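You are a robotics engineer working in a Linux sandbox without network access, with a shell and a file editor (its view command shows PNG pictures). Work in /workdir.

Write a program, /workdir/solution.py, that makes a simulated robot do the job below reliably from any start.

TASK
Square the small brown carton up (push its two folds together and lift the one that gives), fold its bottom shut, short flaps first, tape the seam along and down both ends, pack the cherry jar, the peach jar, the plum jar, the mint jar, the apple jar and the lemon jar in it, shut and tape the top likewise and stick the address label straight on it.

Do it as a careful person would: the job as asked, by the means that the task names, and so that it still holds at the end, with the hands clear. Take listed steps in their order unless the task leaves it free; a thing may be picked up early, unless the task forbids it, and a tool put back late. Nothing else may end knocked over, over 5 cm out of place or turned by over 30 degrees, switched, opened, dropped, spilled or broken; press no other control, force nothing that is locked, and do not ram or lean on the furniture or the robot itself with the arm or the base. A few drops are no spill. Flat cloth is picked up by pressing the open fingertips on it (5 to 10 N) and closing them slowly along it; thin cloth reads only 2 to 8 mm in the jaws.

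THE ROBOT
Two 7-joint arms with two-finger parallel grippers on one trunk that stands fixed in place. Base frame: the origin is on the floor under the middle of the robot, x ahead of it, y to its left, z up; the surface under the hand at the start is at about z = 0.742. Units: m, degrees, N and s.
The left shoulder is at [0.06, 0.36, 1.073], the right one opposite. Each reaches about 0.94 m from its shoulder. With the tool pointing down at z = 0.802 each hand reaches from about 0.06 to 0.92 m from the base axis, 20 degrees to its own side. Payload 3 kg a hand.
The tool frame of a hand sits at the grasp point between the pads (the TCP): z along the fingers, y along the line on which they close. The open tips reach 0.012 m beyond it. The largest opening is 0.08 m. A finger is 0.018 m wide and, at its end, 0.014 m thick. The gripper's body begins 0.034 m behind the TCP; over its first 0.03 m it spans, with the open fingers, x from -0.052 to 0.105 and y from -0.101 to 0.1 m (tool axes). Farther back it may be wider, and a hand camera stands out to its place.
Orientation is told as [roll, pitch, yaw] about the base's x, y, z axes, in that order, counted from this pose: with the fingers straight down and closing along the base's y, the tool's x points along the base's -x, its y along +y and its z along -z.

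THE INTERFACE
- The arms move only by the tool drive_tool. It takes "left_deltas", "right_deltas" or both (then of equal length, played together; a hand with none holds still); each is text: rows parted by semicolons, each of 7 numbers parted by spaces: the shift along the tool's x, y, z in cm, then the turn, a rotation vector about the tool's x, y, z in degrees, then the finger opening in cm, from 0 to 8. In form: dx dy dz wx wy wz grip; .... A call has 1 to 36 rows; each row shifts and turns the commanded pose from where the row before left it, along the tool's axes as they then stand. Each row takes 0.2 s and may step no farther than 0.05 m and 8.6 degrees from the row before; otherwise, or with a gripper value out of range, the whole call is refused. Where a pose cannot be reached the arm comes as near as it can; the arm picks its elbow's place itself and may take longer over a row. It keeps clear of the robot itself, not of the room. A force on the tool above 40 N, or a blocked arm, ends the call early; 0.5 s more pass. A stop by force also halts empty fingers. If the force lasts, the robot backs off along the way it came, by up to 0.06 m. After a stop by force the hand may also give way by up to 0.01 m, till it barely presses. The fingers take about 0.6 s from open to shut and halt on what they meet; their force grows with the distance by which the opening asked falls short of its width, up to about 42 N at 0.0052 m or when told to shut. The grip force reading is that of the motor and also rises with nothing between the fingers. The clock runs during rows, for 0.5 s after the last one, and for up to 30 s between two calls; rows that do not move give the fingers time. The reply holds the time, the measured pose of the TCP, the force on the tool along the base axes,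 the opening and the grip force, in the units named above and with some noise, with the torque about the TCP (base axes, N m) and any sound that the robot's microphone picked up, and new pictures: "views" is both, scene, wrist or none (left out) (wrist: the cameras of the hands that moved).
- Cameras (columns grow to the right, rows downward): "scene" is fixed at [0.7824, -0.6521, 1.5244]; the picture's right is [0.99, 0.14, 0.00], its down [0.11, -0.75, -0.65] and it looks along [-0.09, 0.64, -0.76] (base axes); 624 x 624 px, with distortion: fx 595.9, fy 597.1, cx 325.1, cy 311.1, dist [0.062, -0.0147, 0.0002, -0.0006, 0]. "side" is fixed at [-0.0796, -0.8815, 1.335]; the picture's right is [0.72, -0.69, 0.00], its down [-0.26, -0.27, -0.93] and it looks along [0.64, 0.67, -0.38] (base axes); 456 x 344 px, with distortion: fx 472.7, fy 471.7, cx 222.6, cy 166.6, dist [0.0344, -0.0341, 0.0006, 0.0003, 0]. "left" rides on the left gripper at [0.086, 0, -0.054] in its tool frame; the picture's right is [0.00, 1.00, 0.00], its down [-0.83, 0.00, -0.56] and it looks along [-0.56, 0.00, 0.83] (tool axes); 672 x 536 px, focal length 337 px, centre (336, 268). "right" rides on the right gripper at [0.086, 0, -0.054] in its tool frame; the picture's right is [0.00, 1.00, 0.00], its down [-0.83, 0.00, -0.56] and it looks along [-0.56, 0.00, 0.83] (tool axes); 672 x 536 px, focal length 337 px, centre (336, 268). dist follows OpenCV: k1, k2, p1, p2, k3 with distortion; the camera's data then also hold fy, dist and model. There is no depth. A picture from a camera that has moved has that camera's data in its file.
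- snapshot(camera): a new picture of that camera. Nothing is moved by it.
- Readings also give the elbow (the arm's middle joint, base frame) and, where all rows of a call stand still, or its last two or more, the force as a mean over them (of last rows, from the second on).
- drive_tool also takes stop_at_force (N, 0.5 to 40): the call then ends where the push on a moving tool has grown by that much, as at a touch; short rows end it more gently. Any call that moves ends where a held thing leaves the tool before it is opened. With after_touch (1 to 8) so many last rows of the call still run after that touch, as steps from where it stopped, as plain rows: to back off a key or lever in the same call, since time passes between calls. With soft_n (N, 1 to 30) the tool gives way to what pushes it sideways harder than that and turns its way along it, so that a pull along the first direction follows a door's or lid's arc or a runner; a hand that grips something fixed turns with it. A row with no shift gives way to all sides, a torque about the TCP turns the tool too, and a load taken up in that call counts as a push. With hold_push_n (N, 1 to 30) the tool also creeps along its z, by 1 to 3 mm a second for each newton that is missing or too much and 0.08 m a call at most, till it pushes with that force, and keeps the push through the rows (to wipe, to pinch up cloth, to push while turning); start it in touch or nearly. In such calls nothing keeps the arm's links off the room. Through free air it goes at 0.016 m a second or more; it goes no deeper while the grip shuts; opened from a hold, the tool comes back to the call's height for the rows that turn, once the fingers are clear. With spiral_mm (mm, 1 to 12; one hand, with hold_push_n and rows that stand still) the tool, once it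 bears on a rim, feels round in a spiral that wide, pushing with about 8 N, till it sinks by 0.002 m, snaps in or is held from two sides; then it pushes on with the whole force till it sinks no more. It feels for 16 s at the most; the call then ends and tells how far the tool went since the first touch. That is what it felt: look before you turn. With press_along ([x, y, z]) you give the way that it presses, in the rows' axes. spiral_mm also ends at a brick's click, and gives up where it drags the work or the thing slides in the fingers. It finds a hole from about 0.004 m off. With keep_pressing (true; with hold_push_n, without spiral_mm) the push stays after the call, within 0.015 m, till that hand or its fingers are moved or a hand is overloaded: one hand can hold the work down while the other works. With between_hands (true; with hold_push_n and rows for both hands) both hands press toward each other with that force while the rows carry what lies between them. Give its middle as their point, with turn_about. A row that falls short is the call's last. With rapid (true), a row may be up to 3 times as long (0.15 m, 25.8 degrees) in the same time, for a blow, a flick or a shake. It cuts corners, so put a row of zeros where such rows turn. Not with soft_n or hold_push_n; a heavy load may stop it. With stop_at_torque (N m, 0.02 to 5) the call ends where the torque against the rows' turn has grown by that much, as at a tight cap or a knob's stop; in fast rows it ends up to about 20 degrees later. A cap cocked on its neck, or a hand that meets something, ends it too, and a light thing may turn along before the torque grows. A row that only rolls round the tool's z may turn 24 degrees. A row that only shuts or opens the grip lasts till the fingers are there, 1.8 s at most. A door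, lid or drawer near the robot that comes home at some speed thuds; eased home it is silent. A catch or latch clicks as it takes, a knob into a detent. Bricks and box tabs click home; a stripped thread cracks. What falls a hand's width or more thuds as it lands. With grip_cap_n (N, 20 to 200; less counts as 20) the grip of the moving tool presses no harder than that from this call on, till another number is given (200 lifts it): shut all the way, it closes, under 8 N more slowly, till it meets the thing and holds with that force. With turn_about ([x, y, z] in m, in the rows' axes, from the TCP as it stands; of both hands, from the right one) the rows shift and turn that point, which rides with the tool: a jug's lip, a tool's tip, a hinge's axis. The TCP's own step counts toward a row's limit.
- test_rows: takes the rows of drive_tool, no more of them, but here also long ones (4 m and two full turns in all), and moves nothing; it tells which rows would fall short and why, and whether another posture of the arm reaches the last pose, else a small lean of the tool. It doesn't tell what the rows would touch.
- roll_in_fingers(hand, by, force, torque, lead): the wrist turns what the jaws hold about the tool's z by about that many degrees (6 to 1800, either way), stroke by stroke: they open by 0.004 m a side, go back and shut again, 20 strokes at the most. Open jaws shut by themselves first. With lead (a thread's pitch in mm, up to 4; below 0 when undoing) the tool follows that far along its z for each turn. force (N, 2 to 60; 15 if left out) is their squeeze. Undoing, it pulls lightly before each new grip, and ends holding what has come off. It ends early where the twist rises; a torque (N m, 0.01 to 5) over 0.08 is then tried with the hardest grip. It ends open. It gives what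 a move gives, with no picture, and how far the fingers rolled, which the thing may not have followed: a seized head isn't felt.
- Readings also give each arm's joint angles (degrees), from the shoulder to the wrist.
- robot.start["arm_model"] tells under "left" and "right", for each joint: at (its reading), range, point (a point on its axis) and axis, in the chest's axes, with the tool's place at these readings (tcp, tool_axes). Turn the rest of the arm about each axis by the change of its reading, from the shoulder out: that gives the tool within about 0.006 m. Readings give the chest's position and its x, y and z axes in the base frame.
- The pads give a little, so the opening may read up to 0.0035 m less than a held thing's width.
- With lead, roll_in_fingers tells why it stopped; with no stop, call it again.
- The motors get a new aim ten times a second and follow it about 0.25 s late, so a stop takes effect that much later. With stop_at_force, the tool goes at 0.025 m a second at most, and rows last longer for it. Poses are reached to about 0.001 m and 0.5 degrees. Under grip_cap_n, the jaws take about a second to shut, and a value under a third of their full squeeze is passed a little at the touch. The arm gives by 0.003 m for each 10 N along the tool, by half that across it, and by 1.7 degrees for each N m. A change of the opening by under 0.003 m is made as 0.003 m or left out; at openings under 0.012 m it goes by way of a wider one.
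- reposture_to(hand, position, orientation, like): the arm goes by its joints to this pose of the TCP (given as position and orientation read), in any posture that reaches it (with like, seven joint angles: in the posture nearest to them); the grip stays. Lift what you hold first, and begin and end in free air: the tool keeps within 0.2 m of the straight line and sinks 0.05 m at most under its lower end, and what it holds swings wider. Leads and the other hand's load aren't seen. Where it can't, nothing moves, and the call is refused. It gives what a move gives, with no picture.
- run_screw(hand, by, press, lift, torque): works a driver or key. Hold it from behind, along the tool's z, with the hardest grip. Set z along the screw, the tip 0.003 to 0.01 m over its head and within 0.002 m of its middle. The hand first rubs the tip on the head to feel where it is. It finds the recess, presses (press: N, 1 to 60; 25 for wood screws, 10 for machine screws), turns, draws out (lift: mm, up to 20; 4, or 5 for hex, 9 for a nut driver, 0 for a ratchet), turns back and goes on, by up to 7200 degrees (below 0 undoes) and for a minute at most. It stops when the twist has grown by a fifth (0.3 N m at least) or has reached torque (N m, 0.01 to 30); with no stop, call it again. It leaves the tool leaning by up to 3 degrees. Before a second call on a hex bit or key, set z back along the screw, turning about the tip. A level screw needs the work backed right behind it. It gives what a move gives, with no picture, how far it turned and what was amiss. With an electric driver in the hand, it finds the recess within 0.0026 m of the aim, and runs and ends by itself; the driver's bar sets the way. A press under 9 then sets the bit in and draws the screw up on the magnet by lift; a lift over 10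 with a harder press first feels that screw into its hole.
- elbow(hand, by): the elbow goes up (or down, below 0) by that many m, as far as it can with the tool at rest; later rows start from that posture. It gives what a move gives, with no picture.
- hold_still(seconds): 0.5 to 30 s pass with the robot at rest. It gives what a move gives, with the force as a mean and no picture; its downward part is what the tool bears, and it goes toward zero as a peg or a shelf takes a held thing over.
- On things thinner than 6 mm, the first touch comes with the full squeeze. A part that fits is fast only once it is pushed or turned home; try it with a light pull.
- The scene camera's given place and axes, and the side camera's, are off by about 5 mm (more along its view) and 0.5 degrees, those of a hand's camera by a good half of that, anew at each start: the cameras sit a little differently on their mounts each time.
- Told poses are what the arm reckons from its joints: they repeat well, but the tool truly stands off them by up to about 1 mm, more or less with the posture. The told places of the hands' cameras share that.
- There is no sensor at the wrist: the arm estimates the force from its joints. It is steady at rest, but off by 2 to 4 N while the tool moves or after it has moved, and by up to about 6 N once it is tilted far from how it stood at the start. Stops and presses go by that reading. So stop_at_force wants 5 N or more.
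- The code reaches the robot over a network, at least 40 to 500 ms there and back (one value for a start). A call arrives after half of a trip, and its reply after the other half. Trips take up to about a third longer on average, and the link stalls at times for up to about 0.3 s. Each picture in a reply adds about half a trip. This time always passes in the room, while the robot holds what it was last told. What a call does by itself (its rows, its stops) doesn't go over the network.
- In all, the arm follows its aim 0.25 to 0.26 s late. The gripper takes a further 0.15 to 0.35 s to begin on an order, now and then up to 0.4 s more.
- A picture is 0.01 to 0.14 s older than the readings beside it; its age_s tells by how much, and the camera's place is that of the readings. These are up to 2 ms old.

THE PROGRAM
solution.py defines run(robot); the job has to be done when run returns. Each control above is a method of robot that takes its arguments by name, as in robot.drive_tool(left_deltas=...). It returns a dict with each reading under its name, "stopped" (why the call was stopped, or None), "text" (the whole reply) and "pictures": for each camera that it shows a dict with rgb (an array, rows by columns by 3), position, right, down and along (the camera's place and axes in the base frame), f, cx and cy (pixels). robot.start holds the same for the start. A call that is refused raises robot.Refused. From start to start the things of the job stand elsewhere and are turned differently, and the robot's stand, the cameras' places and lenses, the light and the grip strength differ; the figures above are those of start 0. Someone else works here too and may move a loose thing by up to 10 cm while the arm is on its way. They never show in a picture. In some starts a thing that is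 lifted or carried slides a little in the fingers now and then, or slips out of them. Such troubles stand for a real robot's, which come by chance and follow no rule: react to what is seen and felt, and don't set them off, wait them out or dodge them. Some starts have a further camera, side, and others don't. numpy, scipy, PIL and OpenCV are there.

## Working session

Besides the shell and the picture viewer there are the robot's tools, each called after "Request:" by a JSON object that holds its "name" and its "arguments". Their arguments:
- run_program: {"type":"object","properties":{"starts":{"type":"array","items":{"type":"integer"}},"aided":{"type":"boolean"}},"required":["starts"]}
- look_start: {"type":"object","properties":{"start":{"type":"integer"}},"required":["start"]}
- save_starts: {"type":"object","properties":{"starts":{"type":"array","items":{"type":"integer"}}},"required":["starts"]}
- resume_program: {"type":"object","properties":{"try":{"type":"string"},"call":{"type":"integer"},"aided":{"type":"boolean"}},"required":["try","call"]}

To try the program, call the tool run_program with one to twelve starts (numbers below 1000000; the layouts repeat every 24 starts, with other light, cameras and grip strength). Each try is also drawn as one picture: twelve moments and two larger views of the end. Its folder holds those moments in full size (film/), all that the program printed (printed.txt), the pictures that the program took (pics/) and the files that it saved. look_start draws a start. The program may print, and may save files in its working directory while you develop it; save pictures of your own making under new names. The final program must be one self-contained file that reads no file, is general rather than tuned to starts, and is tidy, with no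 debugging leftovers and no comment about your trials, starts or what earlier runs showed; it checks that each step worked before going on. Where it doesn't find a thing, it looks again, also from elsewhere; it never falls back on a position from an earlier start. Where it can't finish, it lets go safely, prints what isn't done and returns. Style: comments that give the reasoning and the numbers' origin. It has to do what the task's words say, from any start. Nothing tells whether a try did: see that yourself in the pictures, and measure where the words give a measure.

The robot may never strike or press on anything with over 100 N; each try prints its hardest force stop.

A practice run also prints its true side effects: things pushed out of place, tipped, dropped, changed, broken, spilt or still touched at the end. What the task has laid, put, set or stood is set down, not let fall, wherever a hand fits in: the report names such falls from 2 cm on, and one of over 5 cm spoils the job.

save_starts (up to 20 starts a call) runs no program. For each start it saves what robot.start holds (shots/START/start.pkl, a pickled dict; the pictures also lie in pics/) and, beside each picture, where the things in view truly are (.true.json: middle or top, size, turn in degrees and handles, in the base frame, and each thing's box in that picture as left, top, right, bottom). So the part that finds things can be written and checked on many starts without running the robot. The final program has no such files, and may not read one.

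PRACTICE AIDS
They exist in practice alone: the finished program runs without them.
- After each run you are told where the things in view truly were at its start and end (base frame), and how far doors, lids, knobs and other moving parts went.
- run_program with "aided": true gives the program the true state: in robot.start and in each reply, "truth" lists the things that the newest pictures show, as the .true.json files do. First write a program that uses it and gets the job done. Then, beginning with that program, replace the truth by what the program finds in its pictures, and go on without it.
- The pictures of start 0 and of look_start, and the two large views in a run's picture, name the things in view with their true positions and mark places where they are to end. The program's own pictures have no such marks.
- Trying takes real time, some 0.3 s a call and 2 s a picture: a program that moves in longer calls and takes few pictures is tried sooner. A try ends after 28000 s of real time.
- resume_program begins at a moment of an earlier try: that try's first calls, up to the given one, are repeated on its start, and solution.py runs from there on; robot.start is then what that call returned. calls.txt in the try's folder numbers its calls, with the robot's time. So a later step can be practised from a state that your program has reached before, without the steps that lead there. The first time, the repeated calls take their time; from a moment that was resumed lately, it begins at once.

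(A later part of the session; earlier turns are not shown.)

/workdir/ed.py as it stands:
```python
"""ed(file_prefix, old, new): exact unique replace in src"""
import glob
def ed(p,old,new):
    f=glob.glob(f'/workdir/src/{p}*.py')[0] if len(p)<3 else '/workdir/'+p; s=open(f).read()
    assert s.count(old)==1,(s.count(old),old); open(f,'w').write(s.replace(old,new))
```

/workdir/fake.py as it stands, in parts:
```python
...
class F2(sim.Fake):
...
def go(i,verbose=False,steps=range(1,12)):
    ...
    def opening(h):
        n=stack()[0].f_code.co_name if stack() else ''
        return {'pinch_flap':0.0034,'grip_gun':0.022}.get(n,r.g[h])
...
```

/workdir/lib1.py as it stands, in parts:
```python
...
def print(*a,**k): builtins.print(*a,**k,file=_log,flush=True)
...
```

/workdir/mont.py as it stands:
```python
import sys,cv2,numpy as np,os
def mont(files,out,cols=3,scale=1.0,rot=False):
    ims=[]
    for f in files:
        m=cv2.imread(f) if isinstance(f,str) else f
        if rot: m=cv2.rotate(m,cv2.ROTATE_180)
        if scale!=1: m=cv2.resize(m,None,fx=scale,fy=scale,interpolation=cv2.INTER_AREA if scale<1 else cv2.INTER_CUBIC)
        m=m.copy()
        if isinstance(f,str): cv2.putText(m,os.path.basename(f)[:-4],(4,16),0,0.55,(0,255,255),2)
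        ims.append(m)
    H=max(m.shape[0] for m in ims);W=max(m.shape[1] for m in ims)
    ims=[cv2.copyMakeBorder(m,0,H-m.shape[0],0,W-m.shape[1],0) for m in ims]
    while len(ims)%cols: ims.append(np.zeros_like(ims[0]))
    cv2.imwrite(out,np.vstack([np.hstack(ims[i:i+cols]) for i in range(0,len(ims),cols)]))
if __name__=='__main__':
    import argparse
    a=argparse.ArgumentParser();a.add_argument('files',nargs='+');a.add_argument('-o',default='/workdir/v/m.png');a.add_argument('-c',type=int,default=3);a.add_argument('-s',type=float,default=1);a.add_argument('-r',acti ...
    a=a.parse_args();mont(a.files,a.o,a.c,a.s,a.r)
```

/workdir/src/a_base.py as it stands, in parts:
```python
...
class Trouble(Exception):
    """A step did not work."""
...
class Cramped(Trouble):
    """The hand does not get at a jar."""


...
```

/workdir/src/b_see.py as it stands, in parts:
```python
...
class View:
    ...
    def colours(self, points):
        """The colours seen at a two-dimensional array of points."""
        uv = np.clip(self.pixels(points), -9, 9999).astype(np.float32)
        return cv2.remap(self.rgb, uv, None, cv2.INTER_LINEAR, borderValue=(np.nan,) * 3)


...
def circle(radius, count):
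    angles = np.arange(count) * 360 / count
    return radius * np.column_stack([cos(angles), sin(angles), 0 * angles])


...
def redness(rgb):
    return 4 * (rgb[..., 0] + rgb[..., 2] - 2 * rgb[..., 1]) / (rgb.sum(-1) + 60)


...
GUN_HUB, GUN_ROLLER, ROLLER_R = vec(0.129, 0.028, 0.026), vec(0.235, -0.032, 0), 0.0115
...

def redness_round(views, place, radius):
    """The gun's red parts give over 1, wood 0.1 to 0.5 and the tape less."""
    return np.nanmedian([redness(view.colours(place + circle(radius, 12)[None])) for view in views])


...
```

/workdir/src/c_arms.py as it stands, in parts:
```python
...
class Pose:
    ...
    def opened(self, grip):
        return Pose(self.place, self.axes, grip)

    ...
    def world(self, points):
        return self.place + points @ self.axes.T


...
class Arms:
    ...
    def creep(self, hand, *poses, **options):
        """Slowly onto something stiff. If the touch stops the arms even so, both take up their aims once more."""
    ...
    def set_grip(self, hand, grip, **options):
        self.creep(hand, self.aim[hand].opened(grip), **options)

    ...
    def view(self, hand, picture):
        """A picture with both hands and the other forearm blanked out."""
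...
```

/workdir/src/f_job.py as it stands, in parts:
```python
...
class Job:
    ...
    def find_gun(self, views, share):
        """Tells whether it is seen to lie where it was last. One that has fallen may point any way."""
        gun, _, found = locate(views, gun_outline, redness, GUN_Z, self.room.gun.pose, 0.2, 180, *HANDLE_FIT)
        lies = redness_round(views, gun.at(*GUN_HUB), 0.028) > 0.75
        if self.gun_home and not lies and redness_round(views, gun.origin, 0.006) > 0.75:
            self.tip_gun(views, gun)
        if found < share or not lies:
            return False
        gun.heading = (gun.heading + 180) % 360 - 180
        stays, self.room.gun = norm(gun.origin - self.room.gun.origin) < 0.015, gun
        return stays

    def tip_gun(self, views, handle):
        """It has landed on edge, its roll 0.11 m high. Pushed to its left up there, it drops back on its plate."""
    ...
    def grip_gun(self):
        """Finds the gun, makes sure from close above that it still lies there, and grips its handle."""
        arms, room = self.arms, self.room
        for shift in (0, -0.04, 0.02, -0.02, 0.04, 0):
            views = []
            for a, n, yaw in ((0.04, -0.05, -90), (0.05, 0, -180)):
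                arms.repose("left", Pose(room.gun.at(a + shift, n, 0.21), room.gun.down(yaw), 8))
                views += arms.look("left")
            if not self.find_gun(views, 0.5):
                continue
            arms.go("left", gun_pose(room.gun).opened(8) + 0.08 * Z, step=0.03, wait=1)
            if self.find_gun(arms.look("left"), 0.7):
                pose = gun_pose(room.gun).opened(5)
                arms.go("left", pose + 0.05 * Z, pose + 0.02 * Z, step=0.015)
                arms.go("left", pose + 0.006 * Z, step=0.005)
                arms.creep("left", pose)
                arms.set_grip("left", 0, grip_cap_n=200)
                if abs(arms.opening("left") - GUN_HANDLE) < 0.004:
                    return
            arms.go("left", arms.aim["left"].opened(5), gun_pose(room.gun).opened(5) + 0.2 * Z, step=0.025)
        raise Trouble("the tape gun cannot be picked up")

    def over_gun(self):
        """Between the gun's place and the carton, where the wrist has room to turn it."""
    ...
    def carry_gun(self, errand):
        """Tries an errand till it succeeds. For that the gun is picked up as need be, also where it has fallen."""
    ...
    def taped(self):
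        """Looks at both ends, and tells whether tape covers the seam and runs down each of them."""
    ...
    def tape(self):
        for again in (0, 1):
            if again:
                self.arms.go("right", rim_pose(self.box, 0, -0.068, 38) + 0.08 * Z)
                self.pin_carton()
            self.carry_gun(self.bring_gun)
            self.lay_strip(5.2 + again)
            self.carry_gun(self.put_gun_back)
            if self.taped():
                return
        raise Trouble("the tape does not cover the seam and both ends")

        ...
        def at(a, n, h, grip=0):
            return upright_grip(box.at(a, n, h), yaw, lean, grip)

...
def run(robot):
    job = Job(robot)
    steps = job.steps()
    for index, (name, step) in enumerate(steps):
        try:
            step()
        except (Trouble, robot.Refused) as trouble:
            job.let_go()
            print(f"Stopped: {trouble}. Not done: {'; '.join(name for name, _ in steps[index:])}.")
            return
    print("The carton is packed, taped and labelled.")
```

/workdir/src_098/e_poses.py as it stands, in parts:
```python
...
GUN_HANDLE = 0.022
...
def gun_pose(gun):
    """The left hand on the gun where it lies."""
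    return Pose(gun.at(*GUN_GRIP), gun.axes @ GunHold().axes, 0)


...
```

```bash
cd /workdir; ls runs | tail -3; grep -n "def tip_gun" -A 12 src/f_job.py; ls runs/101_start146/pics | grep left.png; python3 -c "
import cv2,glob
from mont import mont
fs=sorted(glob.glob('runs/101_start146/pics/*left.png'))[1:7]
mont([cv2.imread(f) for f in fs],'v/m.png',cols=3,scale=0.55,rot=False)"
```

```text
099_start153
100_start146
101_start146
542:    def tip_gun(self, views, handle):
543-        """It has landed on edge, its roll 0.11 m high. Pushed to its left up there, it drops back on its plate."""
544-        ways = [Frame(*handle.origin[:2], (handle.heading + flip) % 360 - 180, TABLE) for flip in (0, 180)]
545-        gun = min(ways, key=lambda gun: np.nan_to_num(redness_round(views, gun.at(0.125, 0, 0.105), 0.015), nan=1))
546-        lean = np.interp(gun.at(0.125, 0)[0], [0.7, 0.9], [0, -32])  # far out only a leaning hand gets there
547-        beside, past = (upright_grip(gun.at(0.125, n, 0.09 + TIP), -180, lean, 0) for n in (-0.065, 0.024))
548-        self.arms.repose("left", beside + 0.1 * Z)
549-        self.arms.go("left", beside, past, past + 0.1 * Z, step=0.008)
550-        self.room.gun = Frame(*gun.at(0, 0.06)[:2], gun.heading, GUN_Z)
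551-
552-    def grip_gun(self):
553-        """Finds the gun, makes sure from close above that it still lies there, and grips its handle."""
554-        arms, room = self.arms, self.room
476_left.png
478_left.png
483_left.png
485_left.png
487_left.png
489_left.png
495_left.png
497_left.png
502_left.png
504_left.png
```

View /workdir/v/m.png

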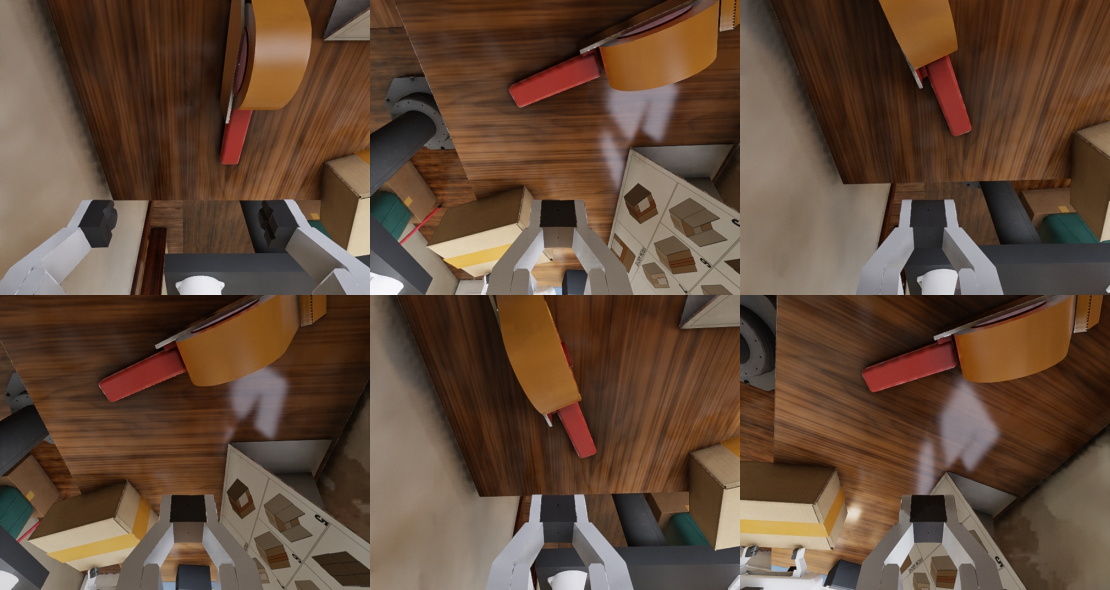

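```bash
cd /workdir; cat > /tmp/e1.py <<'EOF'
from ed import ed
s=open('/workdir/src/f_job.py').read()
a=s.index('    def tip_gun('); b=s.index('    def grip_gun(')
open('/workdir/src/f_job.py','w').write(s[:a]+s[b:])
ed('f','''        lies = redness_round(views, gun.at(*GUN_HUB), 0.028) > 0.75
        if self.gun_home and not lies and redness_round(views, gun.origin, 0.006) > 0.75:
            self.tip_gun(views, gun)
        if found < share or not lies:
''','''        if found < share or not hub_is_up(views, gun):
''')
ed('b','''def redness_round(views, place, radius):
    """The gun's red parts give over 1, wood 0.1 to 0.5 and the tape less."""
    return np.nanmedian([redness(view.colours(place + circle(radius, 12)[None])) for view in views])
''','''def hub_is_up(views, gun):
    """On a gun that stands on edge the handle alone fits the outline. The hub's redness is over 1, wood's under 0.5."""
    return np.nanmedian([redness(view.colours(gun.world(GUN_HUB + circle(0.028, 12)[None]))) for view in views]) > 0.75
''')
ed('f','''                pose = gun_pose(room.gun).opened(5)
                arms.go("left", pose + 0.05 * Z, pose + 0.02 * Z, step=0.015)
                arms.go("left", pose + 0.006 * Z, step=0.005)
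                arms.creep("left", pose)
                arms.set_grip("left", 0, grip_cap_n=200)
                if abs(arms.opening("left") - GUN_HANDLE) < 0.004:
                    return
            arms.go("left", arms.aim["left"].opened(5), gun_pose(room.gun).opened(5) + 0.2 * Z, step=0.025)
        raise Trouble("the tape gun cannot be picked up")
''','''                pose = gun_pose(room.gun).opened(5)
                with suppress(Trouble):  # a finger that meets the handle stops the hand
                    arms.go("left", pose + 0.05 * Z, pose + 0.02 * Z, step=0.015)
                    arms.go("left", pose + 0.006 * Z, step=0.005)
                    arms.creep("left", pose)
                    arms.set_grip("left", 0, grip_cap_n=200)
                    if abs(arms.opening("left") - GUN_HANDLE) < 0.004:
                        return
            arms.go("left", arms.aim["left"].opened(5), gun_pose(room.gun).opened(5) + 0.2 * Z, step=0.025)
        raise Cramped("the tape gun cannot be picked up")
''')
ed('a','''    """The hand does not get at a jar."""''','''    """The hand does not get at a thing."""''')
ed('f','''            self.carry_gun(self.put_gun_back)
            if self.taped():''','''            with suppress(Cramped):  # if it has fallen badly, the job goes on as far as it can without it
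                self.carry_gun(self.put_gun_back)
            if self.taped():''')
ed('f','''    print("The carton is packed, taped and labelled.")''','''    print("The carton is packed, taped and labelled.")
    if job.gun_home:
        print("Not done: the tape gun slipped out and could not be laid back in its place.")''')
EOF
python3 /tmp/e1.py; awk 'length>120' src/*.py; grep -n "hub_rim\|locate\|find_lids\|gather_lids" fake.py | head; sed -n 1,60p fake.py | cut -c1-220
```

```text
42:    G['locate']=lambda views,shape,feat,z,near,r,s,extra=(),*a,**k:(Frame(*near,z),list(extra),1.0); G['gather_lids']=lambda *a:[0]*6; G['lid_place']=lambda g:job.box.origin; G['hub_rim']=lambda *v:np.zeros(3); G['tape_contrast']=lambda *v:np.ones(3)
"""offline kinematic run of the whole job on a surveyed layout. fake.py [-v] layouts..."""
import sys,os,glob,pickle,numpy as np
import sim
G={'__name__':'sol'}
exec(compile(''.join(open(f).read() for f in sorted(glob.glob('/workdir/src/*.py'))),'sol','exec'),G)
globals().update({k:v for k,v in G.items() if k[0]!='_'})
def unpack(o):
    if isinstance(o,tuple) and o and isinstance(o[0],str): return {"F":Frame,"P":Pose}[o[0]](*o[1:])
    if isinstance(o,dict): return {k:unpack(v) for k,v in o.items()}
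    return o
def stack():
    f=sys._getframe(); out=[]
    while f:
        if isinstance(f.f_locals.get('self'),Job) and f.f_code.co_name[0]!='<': out.append(f)
        f=f.f_back
    return out
class F2(sim.Fake):
    Refused=KeyError
    def measure(s,m):
        st=stack(); names=[f.f_code.co_name for f in st]; s.extra=sim.GUN if s.job.hold else None
        super().measure(m); room=s.job.room
        but=[f.f_locals['name'] for f in st if 'name' in f.f_locals]
        for h in s.A:
            L,p,R,_=sim.links(s.A[h],s.q[h]); H=np.vstack(hand_parts(s.g[h]*100)[2 if 'tape' in names or 'take_label' in names else 0:])@R.T+p
            low=L[L[:,2]-L[:,3]<1.0]
            cc,room.carton=room.carton,None; e=min([room.clearance(H,but)]+[room.clearance(l[None,:3],but)-l[3] for l in low]); room.carton=cc
            m[h[0]+'env']=min(m.get(h[0]+'env',9),e)
    def say(s,m,tag):
        f=stack()[0]; lim=dict(arms=.008,wall=.01,lim=.005,q4=.035,q6=.002,z=.008,env=.003)
        bad=['%s %d'%(k,v*1000) for k,v in m.items() if (k in lim and v<lim[k]) or (k not in lim and k[0] in tag[:2] and v<lim[k[1:]])]
        if bad or 'FAIL' in tag or s.verbose:
            print('  %s:%d'%(f.f_code.co_name,f.f_lineno),tag,*(bad if not s.verbose else ['%s %d'%(k,v*1000) for k,v in m.items() if k in('arms','wall','lenv','renv')]+['!']*bool(bad)+bad),*[h[0]+str(np.round(s.q[h]).as
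def go(i,verbose=False,steps=range(1,12)):
    ck=unpack(pickle.load(open(f'/workdir/v/lay{i}.pkl','rb')))
    r=F2(wall=ck['room']['wall'],q={'left':[5,8,0,112,0,50,-85],'right':[15,8,0,112,0,50,-75]}); r.verbose=verbose
    job=r.job=Job(r); job.__dict__.update(ck['job']); job.room.__dict__.update(ck['room']); job.choose_work_place()
    A=job.arms
    A.look=lambda *h,**k:list(h); A.picture=lambda h:h; job.holds_jar=lambda h:True
    job.room.notice_jars=lambda *a,**k:list(job.room.jars)
    def fl(views,angles,spread): job.angle=angles[0] if len(angles)==1 else 28; return True
    job.find_lying=fl; job.find_box=lambda v,f,*a,**k:list(f)
    G['locate']=lambda views,shape,feat,z,near,r,s,extra=(),*a,**k:(Frame(*near,z),list(extra),1.0); G['gather_lids']=lambda *a:[0]*6; G['lid_place']=lambda g:job.box.origin; G['hub_rim']=lambda *v:np.zeros(3); G['tape_c
    def opening(h):
        n=stack()[0].f_code.co_name if stack() else ''
        return {'pinch_flap':0.0034,'grip_gun':0.022}.get(n,r.g[h])
    A.opening=opening
    note=A.note
    def note2(*a,**k): note(*a,**k); A.sounds='rip snap'
    A.note=note2; A.lag=lambda *a:np.zeros(3)
    def press(hand,d,lag,point=None):
        t=0.012 if d@job.box.along>0.5 else 0.006
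        A.shift(hand,d*(t+lag)); return t,t+lag
    A.press=press
    pass
    print('LAYOUT',i,'work',job.work.pose.round(3),'flat',job.flat.pose.round(3),'wall %.3f'%job.room.wall,'gun',job.room.gun.pose.round(3),'label',job.room.label.pose.round(3))
    tj=job.take_jar
    def tj2(h,n,*a):
        o=tj(h,n,*a)
        if abs(o[0])>5: print('   grip',n,o,'yaw %.0f'%yaw_of(h,A.aim[h]),'free %.4f'%job.room.room_for((A.aim[h]-0.02*Z).opened(6.4),[n]))
        return o
```

```bash
cd /workdir; ./fk; grep -c TROUBLE /tmp/f.txt; grep "TROUBLE\|Error\|FAIL" /tmp/f.txt | cut -c1-200 | head; grep -c grip /tmp/f.txt; ./mk 11; cat L
```

```text
0
AttributeError: 'str' object has no attribute 'colours'
AttributeError: 'str' object has no attribute 'colours'
4
#!/bin/bash
# L RUNDIR [filter]: show log ; L -s RUN: summary of all starts of a run
if [ "$1" = -s ]; then for d in /workdir/runs/$2_*; do echo "# $(basename $d)"; grep -E "${3:-==}" $d/log.txt | tail -${4:-1} | cut -c1-${W:-230}; done; exit; fi
d=$(ls -d /workdir/runs/$1); shift; cut -c1-${W:-230} $d/log.txt | ${@:-cat}
```

```bash
cd /workdir; sed -i "s/G\['hub_rim'\]=lambda \*v:np.zeros(3);/G['hub_rim']=lambda *v:np.zeros(3); G['hub_is_up']=lambda *v:True;/" fake.py; ./fk; grep -c LAYOUT /tmp/f.txt; grep -c TROUBLE /tmp/f.txt; grep "TROUBLE\|Error\|FAIL" /tmp/f.txt | cut -c1-200 | head; grep " grip " /tmp/f.txt | sed 's/np.float64//g' | cut -c1-70 | head -60; ./mk 11
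```

```text
24
0
   grip lemon (20, -0.008) yaw 4 free 0.0111
   grip lemon (32, 0.004) yaw 7 free 0.0103
   grip apple (-36, 0.004) yaw 191 free 0.0250
   grip plum (12, -0.008) yaw -11 free 0.0197
   grip mint (20, -0.008) yaw -9 free 0.0073
   grip lemon (-16, -0.008) yaw 175 free 0.0161
   grip mint (24, 0.004) yaw -19 free 0.0035
   grip apple (-32, 0.004) yaw 209 free 0.0086
   grip plum (12, -0.008) yaw -63 free 0.0103
   grip lemon (28, 0.004) yaw -10 free 0.0053
   grip mint (20, 0.004) yaw -10 free 0.0063
   grip plum (24, -0.008) yaw -30 free 0.0131
```

Request:
{"name": "run_program", "arguments": {"starts": [147,151,153,155,156,157,158,159,160,161,162,163], "aided": true}}

```text
start 147: the program ran to its end; ended at 953 s after 550 calls; force stops 1, the hardest at 40 N; side effects: none; picture: runs/102_start147/film.png
truly, at the start (base frame, m): small brown carton middle [0.699, 0.082, 0.744], turned -97.0 degrees; cherry jar middle [0.6, 0.291, 0.77], turned -119.0 degrees; small brown carton inside top [0.659, 0.087, 0.82], turned -97.0 degrees; peach jar middle [0.722, 0.243, 0.77], turned -94.0 degrees; plum jar middle [0.849, 0.288, 0.77], turned -115.0 degrees; mint jar middle [0.641, -0.232, 0.77], turned 66.0 degrees; apple jar middle [0.932, -0.306, 0.77], turned -37.0 degrees; lemon jar middle [0.775, -0.238, 0.77], turned 177.0 degrees; address label middle [0.731, -0.343, 0.817], turned -95.0 degrees; small brown carton right bottom flap middle [0.596, -0.086, 0.746], turned to -0.0 degrees (shut 90.0, open 0.0); small brown carton right wall middle [0.676, -0.097, 0.746], turned to 2.0 degrees (shut 90.0, open 0.0); small brown carton back bottom flap middle [0.596, -0.056, 0.753], turned to 0.0 degrees (shut 90.0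, open 0.0); small brown carton back wall middle [0.679, -0.067, 0.753], turned to 178.0 degrees (shut 90.0, open 0.0); label feeder middle [0.757, -0.346, 0.779], turned -95.0 degrees; small brown carton right top flap middle [0.755, -0.107, 0.746], turned to -0.0 degrees (shut 90.0, open 0.0); small brown carton back top flap middle [0.763, -0.077, 0.753], turned to 0.0 degrees (shut 90.0, open 0.0)
truly, at the end (base frame, m): small brown carton middle [0.638, -0.046, 0.789], turned -160.0 degrees; cherry jar middle [0.622, 0.0, 0.773], turned -104.0 degrees; small brown carton inside top [0.611, 0.026, 0.75], turned -160.0 degrees; peach jar middle [0.604, 0.05, 0.773], turned -72.0 degrees; plum jar middle [0.641, 0.089, 0.777], turned -81.0 degrees; mint jar middle [0.664, 0.028, 0.777], turned 56.0 degrees; apple jar middle [0.583, -0.038, 0.777], turned -69.0 degrees; lemon jar middle [0.563, 0.023, 0.777], turned -38.0 degrees; address label middle [0.623, -0.006, 0.837], turned -69.0 degrees; label feeder middle [0.757, -0.346, 0.779], turned -95.0 degrees; small brown carton back top flap middle [0.598, 0.062, 0.835], turned to 90.2 degrees (shut 90.0, open 0.0); small brown carton back wall middle [0.585, 0.098, 0.789], turned to 89.8 degrees (shut 90.0, open 0.0); small brown carton left top flap middle [0.675, 0.05, 0.831], turned to 89.9 degrees (shut 90.0, open 0.0); small brown carton front top flap middle [0.624, -0.01, 0.835], turned to 90.2 degrees (shut 90.0, open 0.0); small brown carton right top flap middle [0.547, 0.002, 0.831], turned to 89.9 degrees (shut 90.0, open 0.0); small brown carton right wall middle [0.511, -0.011, 0.789], turned to 90.2 degrees (shut 90.0, open 0.0)
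truly, parts that move: small brown carton right bottom flap turns from 90 (shut) to 0 (open) degrees: -0 at the start, -0 to 109.3 on the way, 89.7 at the end; small brown carton right wall turns from 90 (shut) to 0 (open) degrees: 2 at the start, 2 to 135 on the way, 90.2 at the end; small brown carton back bottom flap turns from 90 (shut) to 0 (open) degrees: 0 at the start, -150.2 to 90.3 on the way, 90 at the end; small brown carton back wall turns from 90 (shut) to 0 (open) degrees: 178 at the start, 45 to 178 on the way, 89.8 at the end; small brown carton right top flap turns from 90 (shut) to 0 (open) degrees: -0 at the start, -0 to 103.5 on the way, 89.9 at the end; small brown carton back top flap turns from 90 (shut) to 0 (open) degrees: 0 at the start, -149 to 90.3 on the way, 90.2 at the end; small brown carton left wall turns from 90 (shut) to 0 (open) degrees: 2 at the start, 2 to 135 on the way, 90.2 at the end; small brown carton left bottom flap turns from 90 (shut) to 0 (open) degrees: 0 at the start, 0 to 109.8 on the way, 89.7 at the end

start 151: the program ran to its end; ended at 972 s after 579 calls; force stops 0; side effects: none; picture: runs/102_start151/film.png
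truly, at the start (base frame, m): small brown carton middle [0.744, 0.189, 0.744], turned -99.0 degrees; cherry jar middle [0.65, 0.376, 0.77], turned -99.0 degrees; small brown carton inside top [0.705, 0.195, 0.82], turned -99.0 degrees; peach jar middle [0.729, 0.355, 0.77], turned -123.0 degrees; plum jar middle [0.819, 0.377, 0.77], turned 93.0 degrees; mint jar middle [0.9, -0.191, 0.77], turned 174.0 degrees; apple jar middle [0.666, -0.093, 0.77], turned -64.0 degrees; lemon jar middle [0.687, -0.248, 0.77], turned 103.0 degrees; address label middle [0.767, -0.25, 0.817], turned -87.0 degrees; small brown carton left bottom flap middle [0.67, 0.231, 0.75], turned to 0.0 degrees (shut 90.0, open 0.0); small brown carton front bottom flap middle [0.661, 0.202, 0.744], turned to 0.0 degrees (shut 90.0, open 0.0); small brown carton left wall middle [0.749, 0.218, 0.75], turned to 2.0 degrees (shut 90.0, open 0.0); small brown carton right bottom flap middle [0.636, 0.024, 0.746], turned to -0.0 degrees (shut 90.0, open 0.0); label feeder middle [0.793, -0.249, 0.779], turned -87.0 degrees; small brown carton back bottom flap middle [0.637, 0.054, 0.753], turned to 0.0 degrees (shut 90.0, open 0.0)
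truly, at the end (base frame, m): small brown carton middle [0.644, -0.04, 0.789], turned -160.0 degrees; cherry jar middle [0.625, 0.005, 0.773], turned -70.0 degrees; small brown carton inside top [0.617, 0.032, 0.75], turned -160.0 degrees; peach jar middle [0.608, 0.057, 0.773], turned -153.0 degrees; plum jar middle [0.647, 0.097, 0.777], turned 98.0 degrees; mint jar middle [0.668, 0.036, 0.777], turned 146.0 degrees; apple jar middle [0.588, -0.031, 0.777], turned 92.0 degrees; lemon jar middle [0.566, 0.029, 0.777], turned 146.0 degrees; address label middle [0.629, 0.0, 0.837], turned -69.0 degrees; small brown carton back wall middle [0.587, 0.103, 0.789], turned to 91.1 degrees (shut 90.0, open 0.0); small brown carton back top flap middle [0.601, 0.067, 0.835], turned to 90.2 degrees (shut 90.0, open 0.0); label feeder middle [0.793, -0.249, 0.779], turned -87.0 degrees; small brown carton right top flap middle [0.551, 0.008, 0.831], turned to 89.9 degrees (shut 90.0, open 0.0); small brown carton front top flap middle [0.63, -0.004, 0.835], turned to 90.2 degrees (shut 90.0, open 0.0); small brown carton left top flap middle [0.68, 0.055, 0.831], turned to 89.9 degrees (shut 90.0, open 0.0)
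truly, parts that move: small brown carton left bottom flap turns from 90 (shut) to 0 (open) degrees: 0 at the start, 0 to 109.6 on the way, 89.7 at the end; small brown carton front bottom flap turns from 90 (shut) to 0 (open) degrees: 0 at the start, -150.1 to 90.3 on the way, 90 at the end; small brown carton left wall turns from 90 (shut) to 0 (open) degrees: 2 at the start, 2 to 135 on the way, 88.9 at the end; small brown carton right bottom flap turns from 90 (shut) to 0 (open) degrees: -0 at the start, -0 to 109 on the way, 89.7 at the end; small brown carton back bottom flap turns from 90 (shut) to 0 (open) degrees: 0 at the start, -148.2 to 90.3 on the way, 90 at the end; small brown carton right top flap turns from 90 (shut) to 0 (open) degrees: -0 at the start, -0 to 103.3 on the way, 89.9 at the end; small brown carton left top flap turns from 90 (shut) to 0 (open) degrees: 0 at the start, -1.1 to 103.4 on the way, 89.9 at the end; small brown carton back wall turns from 90 (shut) to 0 (open) degrees: 178 at the start, 45 to 178 on the way, 91.1 at the end

start 153: the program ran to its end; ended at 1100 s after 538 calls; force stops 0; side effects: none; picture: runs/102_start153/film.png
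truly, at the start (base frame, m): small brown carton middle [0.648, 0.099, 0.744], turned -93.0 degrees; cherry jar middle [0.59, 0.268, 0.77], turned -58.0 degrees; small brown carton inside top [0.608, 0.101, 0.82], turned -93.0 degrees; peach jar middle [0.663, 0.275, 0.77], turned -178.0 degrees; plum jar middle [0.792, 0.257, 0.77], turned -112.0 degrees; mint jar middle [0.653, -0.222, 0.77], turned 56.0 degrees; apple jar middle [0.621, -0.304, 0.77], turned -119.0 degrees; lemon jar middle [0.728, -0.206, 0.77], turned 11.0 degrees; address label middle [0.754, -0.35, 0.817], turned -89.0 degrees; small brown carton right bottom flap middle [0.56, -0.077, 0.746], turned to -0.0 degrees (shut 90.0, open 0.0); small brown carton back bottom flap middle [0.557, -0.046, 0.753], turned to 0.0 degrees (shut 90.0, open 0.0); small brown carton right wall middle [0.639, -0.081, 0.746], turned to 2.0 degrees (shut 90.0, open 0.0); small brown carton back wall middle [0.641, -0.05, 0.753], turned to 178.0 degrees (shut 90.0, open 0.0); small brown carton left bottom flap middle [0.57, 0.133, 0.75], turned to 0.0 degrees (shut 90.0, open 0.0); small brown carton right top flap middle [0.719, -0.084, 0.746], turned to -0.0 degrees (shut 90.0, open 0.0); small brown carton back top flap middle [0.725, -0.054, 0.753], turned to 0.0 degrees (shut 90.0, open 0.0)
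truly, at the end (base frame, m): small brown carton middle [0.654, -0.043, 0.789], turned -157.0 degrees; cherry jar middle [0.635, 0.005, 0.773], turned -76.0 degrees; small brown carton inside top [0.625, 0.028, 0.75], turned -157.0 degrees; peach jar middle [0.613, 0.055, 0.773], turned 162.0 degrees; plum jar middle [0.65, 0.095, 0.777], turned -77.0 degrees; mint jar middle [0.676, 0.035, 0.777], turned 126.0 degrees; apple jar middle [0.596, -0.035, 0.777], turned 79.0 degrees; lemon jar middle [0.572, 0.025, 0.777], turned -167.0 degrees; address label middle [0.638, -0.004, 0.837], turned -66.0 degrees; label feeder middle [0.78, -0.349, 0.779], turned -89.0 degrees; small brown carton back top flap middle [0.608, 0.063, 0.835], turned to 90.2 degrees (shut 90.0, open 0.0); small brown carton back wall middle [0.593, 0.098, 0.789], turned to 91.0 degrees (shut 90.0, open 0.0); red tape gun middle [0.772, 0.433, 0.771], turned 1.0 degrees; small brown carton left top flap middle [0.687, 0.053, 0.831], turned to 89.9 degrees (shut 90.0, open 0.0); small brown carton right top flap middle [0.56, 0.002, 0.831], turned to 89.9 degrees (shut 90.0, open 0.0); small brown carton front top flap middle [0.64, -0.008, 0.835], turned to 90.2 degrees (shut 90.0, open 0.0)
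truly, parts that move: small brown carton right bottom flap turns from 90 (shut) to 0 (open) degrees: -0 at the start, -0 to 109.1 on the way, 89.7 at the end; small brown carton back bottom flap turns from 90 (shut) to 0 (open) degrees: 0 at the start, -149.6 to 90.3 on the way, 90 at the end; small brown carton right wall turns from 90 (shut) to 0 (open) degrees: 2 at the start, 2 to 135 on the way, 89 at the end; small brown carton back wall turns from 90 (shut) to 0 (open) degrees: 178 at the start, 45 to 178 on the way, 91 at the end; small brown carton left bottom flap turns from 90 (shut) to 0 (open) degrees: 0 at the start, 0 to 108.7 on the way, 89.7 at the end; small brown carton right top flap turns from 90 (shut) to 0 (open) degrees: -0 at the start, -0 to 103.5 on the way, 89.9 at the end; small brown carton back top flap turns from 90 (shut) to 0 (open) degrees: 0 at the start, -149.9 to 90.3 on the way, 90.2 at the end; small brown carton left top flap turns from 90 (shut) to 0 (open) degrees: 0 at the start, -1.3 to 103.6 on the way, 89.9 at the end

start 155: the program ran to its end; ended at 1069 s after 571 calls; force stops 0; side effects: none; picture: runs/102_start155/film.png
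truly, at the start (base frame, m): small brown carton middle [0.71, 0.195, 0.744], turned -90.0 degrees; cherry jar middle [0.626, 0.359, 0.77], turned -3.0 degrees; small brown carton inside top [0.67, 0.195, 0.82], turned -90.0 degrees; peach jar middle [0.705, 0.349, 0.77], turned -135.0 degrees; plum jar middle [0.828, 0.361, 0.77], turned 126.0 degrees; mint jar middle [0.587, -0.128, 0.77], turned -178.0 degrees; apple jar middle [0.792, -0.093, 0.77], turned -66.0 degrees; lemon jar middle [0.622, -0.194, 0.77], turned -3.0 degrees; address label middle [0.76, -0.245, 0.817], turned -90.0 degrees; label feeder middle [0.786, -0.245, 0.779], turned -90.0 degrees; small brown carton right bottom flap middle [0.63, 0.015, 0.746], turned to -0.0 degrees (shut 90.0, open 0.0); small brown carton back bottom flap middle [0.626, 0.045, 0.753], turned to 0.0 degrees (shut 90.0, open 0.0); small brown carton right wall middle [0.71, 0.015, 0.746], turned to 2.0 degrees (shut 90.0, open 0.0); small brown carton left bottom flap middle [0.63, 0.225, 0.75], turned to 0.0 degrees (shut 90.0, open 0.0); small brown carton back wall middle [0.71, 0.045, 0.753], turned to 178.0 degrees (shut 90.0, open 0.0); small brown carton front bottom flap middle [0.626, 0.195, 0.744], turned to 0.0 degrees (shut 90.0, open 0.0)
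truly, at the end (base frame, m): small brown carton middle [0.639, -0.038, 0.789], turned -160.0 degrees; cherry jar middle [0.622, 0.009, 0.773], turned -107.0 degrees; small brown carton inside top [0.612, 0.034, 0.75], turned -160.0 degrees; plum jar middle [0.642, 0.098, 0.777], turned 144.0 degrees; mint jar middle [0.664, 0.037, 0.777], turned -149.0 degrees; apple jar middle [0.586, -0.029, 0.777], turned 99.0 degrees; lemon jar middle [0.56, 0.03, 0.777], turned 87.0 degrees; address label middle [0.627, 0.004, 0.837], turned -69.0 degrees; label feeder middle [0.786, -0.245, 0.779], turned -90.0 degrees; small brown carton back wall middle [0.584, 0.105, 0.789], turned to 90.5 degrees (shut 90.0, open 0.0); red tape gun middle [0.772, 0.499, 0.771], turned 8.0 degrees; small brown carton back top flap middle [0.598, 0.07, 0.835], turned to 90.2 degrees (shut 90.0, open 0.0); small brown carton right top flap middle [0.547, 0.01, 0.831], turned to 89.9 degrees (shut 90.0, open 0.0); small brown carton front top flap middle [0.626, -0.002, 0.835], turned to 90.2 degrees (shut 90.0, open 0.0); small brown carton right wall middle [0.512, -0.004, 0.789], turned to 89.5 degrees (shut 90.0, open 0.0)
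truly, parts that move: small brown carton right bottom flap turns from 90 (shut) to 0 (open) degrees: -0 at the start, -0 to 108.8 on the way, 89.7 at the end; small brown carton back bottom flap turns from 90 (shut) to 0 (open) degrees: 0 at the start, -151.6 to 90.3 on the way, 90 at the end; small brown carton right wall turns from 90 (shut) to 0 (open) degrees: 2 at the start, 2 to 135 on the way, 89.5 at the end; small brown carton left bottom flap turns from 90 (shut) to 0 (open) degrees: 0 at the start, 0 to 109.7 on the way, 89.7 at the end; small brown carton back wall turns from 90 (shut) to 0 (open) degrees: 178 at the start, 45 to 178 on the way, 90.5 at the end; small brown carton front bottom flap turns from 90 (shut) to 0 (open) degrees: 0 at the start, -146.7 to 90.3 on the way, 90 at the end; small brown carton left wall turns from 90 (shut) to 0 (open) degrees: 2 at the start, 2 to 135 on the way, 89.5 at the end; small brown carton left top flap turns from 90 (shut) to 0 (open) degrees: 0 at the start, -1.3 to 102.1 on the way, 89.9 at the end

start 156: the program ran to its end; ended at 107 s after 76 calls; force stops 0; side effects: none; picture: runs/102_start156/film.png
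truly, at the start (base frame, m): small brown carton middle [0.716, 0.153, 0.744], turned -108.0 degrees; cherry jar middle [0.606, 0.359, 0.77], turned 115.0 degrees; small brown carton inside top [0.678, 0.165, 0.82], turned -108.0 degrees; peach jar middle [0.714, 0.365, 0.77], turned -82.0 degrees; plum jar middle [0.813, 0.378, 0.77], turned 78.0 degrees; mint jar middle [0.613, -0.116, 0.77], turned 126.0 degrees; apple jar middle [0.906, -0.151, 0.77], turned 88.0 degrees; lemon jar middle [0.654, -0.233, 0.77], turned -142.0 degrees; address label middle [0.741, -0.209, 0.817], turned -93.0 degrees; small brown carton left bottom flap middle [0.649, 0.206, 0.75], turned to 0.0 degrees (shut 90.0, open 0.0); small brown carton right wall middle [0.66, -0.019, 0.746], turned to 2.0 degrees (shut 90.0, open 0.0); small brown carton right bottom flap middle [0.584, 0.006, 0.746], turned to -0.0 degrees (shut 90.0, open 0.0); label feeder middle [0.767, -0.211, 0.779], turned -93.0 degrees; small brown carton front bottom flap middle [0.636, 0.178, 0.744], turned to 0.0 degrees (shut 90.0, open 0.0); small brown carton back wall middle [0.67, 0.01, 0.753], turned to 178.0 degrees (shut 90.0, open 0.0); small brown carton back bottom flap middle [0.59, 0.036, 0.753], turned to 0.0 degrees (shut 90.0, open 0.0)
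truly, at the end (base frame, m): small brown carton middle [0.716, 0.153, 0.744], turned -108.0 degrees; cherry jar middle [0.606, 0.359, 0.77], turned 115.0 degrees; small brown carton inside top [0.678, 0.165, 0.82], turned -108.0 degrees; peach jar middle [0.59, 0.272, 0.77], turned -91.0 degrees; plum jar middle [0.589, 0.433, 0.77], turned 55.0 degrees; mint jar middle [0.591, -0.257, 0.77], turned 113.0 degrees; apple jar middle [0.924, -0.207, 0.77], turned 95.0 degrees; lemon jar middle [0.654, -0.233, 0.77], turned -142.0 degrees; address label middle [0.741, -0.209, 0.817], turned -93.0 degrees; label feeder middle [0.767, -0.211, 0.779], turned -93.0 degrees; small brown carton right top flap middle [0.736, -0.043, 0.746], turned to -0.0 degrees (shut 90.0, open 0.0); small brown carton back top flap middle [0.749, -0.016, 0.753], turned to 0.0 degrees (shut 90.0, open 0.0); carton leaflet middle [0.962, 0.126, 0.875], turned -88.0 degrees; small brown carton right wall middle [0.66, -0.019, 0.746], turned to 2.0 degrees (shut 90.0, open 0.0); small brown carton back wall middle [0.67, 0.01, 0.753], turned to 178.0 degrees (shut 90.0, open 0.0); small brown carton front top flap middle [0.795, 0.127, 0.744], turned to 0.0 degrees (shut 90.0, open 0.0)
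truly, parts that move: small brown carton left bottom flap turns from 90 (shut) to 0 (open) degrees: 0 at the start, 0 to 0 on the way, 0 at the end; small brown carton right wall turns from 90 (shut) to 0 (open) degrees: 2 at the start, 2 to 2 on the way, 2 at the end; small brown carton right bottom flap turns from 90 (shut) to 0 (open) degrees: -0 at the start, -0 to -0 on the way, -0 at the end; small brown carton front bottom flap turns from 90 (shut) to 0 (open) degrees: 0 at the start, 0 to 0 on the way, 0 at the end; small brown carton back wall turns from 90 (shut) to 0 (open) degrees: 178 at the start, 178 to 178 on the way, 178 at the end; small brown carton back bottom flap turns from 90 (shut) to 0 (open) degrees: 0 at the start, 0 to 0 on the way, 0 at the end; small brown carton left wall turns from 90 (shut) to 0 (open) degrees: 2 at the start, 2 to 2 on the way, 2 at the end; small brown carton right top flap turns from 90 (shut) to 0 (open) degrees: -0 at the start, -0 to -0 on the way, -0 at the end

start 157: the program ran to its end; ended at 1015 s after 520 calls; force stops 0; side effects: none; picture: runs/102_start157/film.png
truly, at the start (base frame, m): small brown carton middle [0.701, 0.035, 0.744], turned -79.0 degrees; cherry jar middle [0.632, 0.225, 0.77], turned 98.0 degrees; small brown carton inside top [0.663, 0.028, 0.82], turned -79.0 degrees; peach jar middle [0.735, 0.199, 0.77], turned -99.0 degrees; plum jar middle [0.849, 0.212, 0.77], turned -92.0 degrees; mint jar middle [0.652, -0.318, 0.77], turned 21.0 degrees; apple jar middle [0.614, -0.409, 0.77], turned -122.0 degrees; lemon jar middle [0.577, -0.25, 0.77], turned -69.0 degrees; address label middle [0.846, -0.38, 0.817], turned -102.0 degrees; small brown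 carton left bottom flap middle [0.617, 0.05, 0.75], turned to 0.0 degrees (shut 90.0, open 0.0); small brown carton front bottom flap middle [0.619, 0.019, 0.744], turned to 0.0 degrees (shut 90.0, open 0.0); small brown carton left wall middle [0.696, 0.065, 0.75], turned to 2.0 degrees (shut 90.0, open 0.0); small brown carton right bottom flap middle [0.658, -0.157, 0.746], turned to -0.0 degrees (shut 90.0, open 0.0); small brown carton back bottom flap middle [0.648, -0.128, 0.753], turned to 0.0 degrees (shut 90.0, open 0.0); small brown carton left top flap middle [0.774, 0.081, 0.75], turned to 0.0 degrees (shut 90.0, open 0.0); small brown carton right wall middle [0.736, -0.141, 0.746], turned to 2.0 degrees (shut 90.0, open 0.0)
truly, at the end (base frame, m): small brown carton middle [0.637, -0.049, 0.789], turned -160.0 degrees; cherry jar middle [0.62, 0.0, 0.773], turned 119.0 degrees; small brown carton inside top [0.61, 0.023, 0.75], turned -160.0 degrees; peach jar middle [0.6, 0.051, 0.773], turned -115.0 degrees; mint jar middle [0.663, 0.029, 0.777], turned 37.0 degrees; apple jar middle [0.58, -0.038, 0.777], turned 77.0 degrees; lemon jar middle [0.559, 0.023, 0.777], turned 104.0 degrees; address label middle [0.622, -0.008, 0.837], turned -69.0 degrees; small brown carton back top flap middle [0.595, 0.059, 0.835], turned to 90.2 degrees (shut 90.0, open 0.0); small brown carton back wall middle [0.582, 0.095, 0.789], turned to 90.7 degrees (shut 90.0, open 0.0); small brown carton left top flap middle [0.674, 0.047, 0.831], turned to 89.8 degrees (shut 90.0, open 0.0); small brown carton right top flap middle [0.545, 0.0, 0.831], turned to 89.8 degrees (shut 90.0, open 0.0); small brown carton front top flap middle [0.624, -0.013, 0.835], turned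 to 90.2 degrees (shut 90.0, open 0.0); small brown carton back bottom flap middle [0.595, 0.059, 0.744], turned to 90.0 degrees (shut 90.0, open 0.0); small brown carton left wall middle [0.71, 0.06, 0.789], turned to 89.3 degrees (shut 90.0, open 0.0); small brown carton right wall middle [0.509, -0.014, 0.789], turned to 89.3 degrees (shut 90.0, open 0.0)
truly, parts that move: small brown carton left bottom flap turns from 90 (shut) to 0 (open) degrees: 0 at the start, 0 to 109.2 on the way, 89.7 at the end; small brown carton front bottom flap turns from 90 (shut) to 0 (open) degrees: 0 at the start, -147.7 to 90.3 on the way, 90 at the end; small brown carton left wall turns from 90 (shut) to 0 (open) degrees: 2 at the start, 2 to 135 on the way, 89.3 at the end; small brown carton right bottom flap turns from 90 (shut) to 0 (open) degrees: -0 at the start, -0 to 109.2 on the way, 89.7 at the end; small brown carton back bottom flap turns from 90 (shut) to 0 (open) degrees: 0 at the start, -150.3 to 90.3 on the way, 90 at the end; small brown carton left top flap turns from 90 (shut) to 0 (open) degrees: 0 at the start, -1.3 to 103.1 on the way, 89.8 at the end; small brown carton right wall turns from 90 (shut) to 0 (open) degrees: 2 at the start, 2 to 135 on the way, 89.3 at the end; small brown carton front top flap turns from 90 (shut) to 0 (open) degrees: 0 at the start, -148.3 to 90.3 on the way, 90.2 at the end

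start 158: the program ran to its end; ended at 932 s after 531 calls; force stops 0; side effects: none; picture: runs/102_start158/film.png
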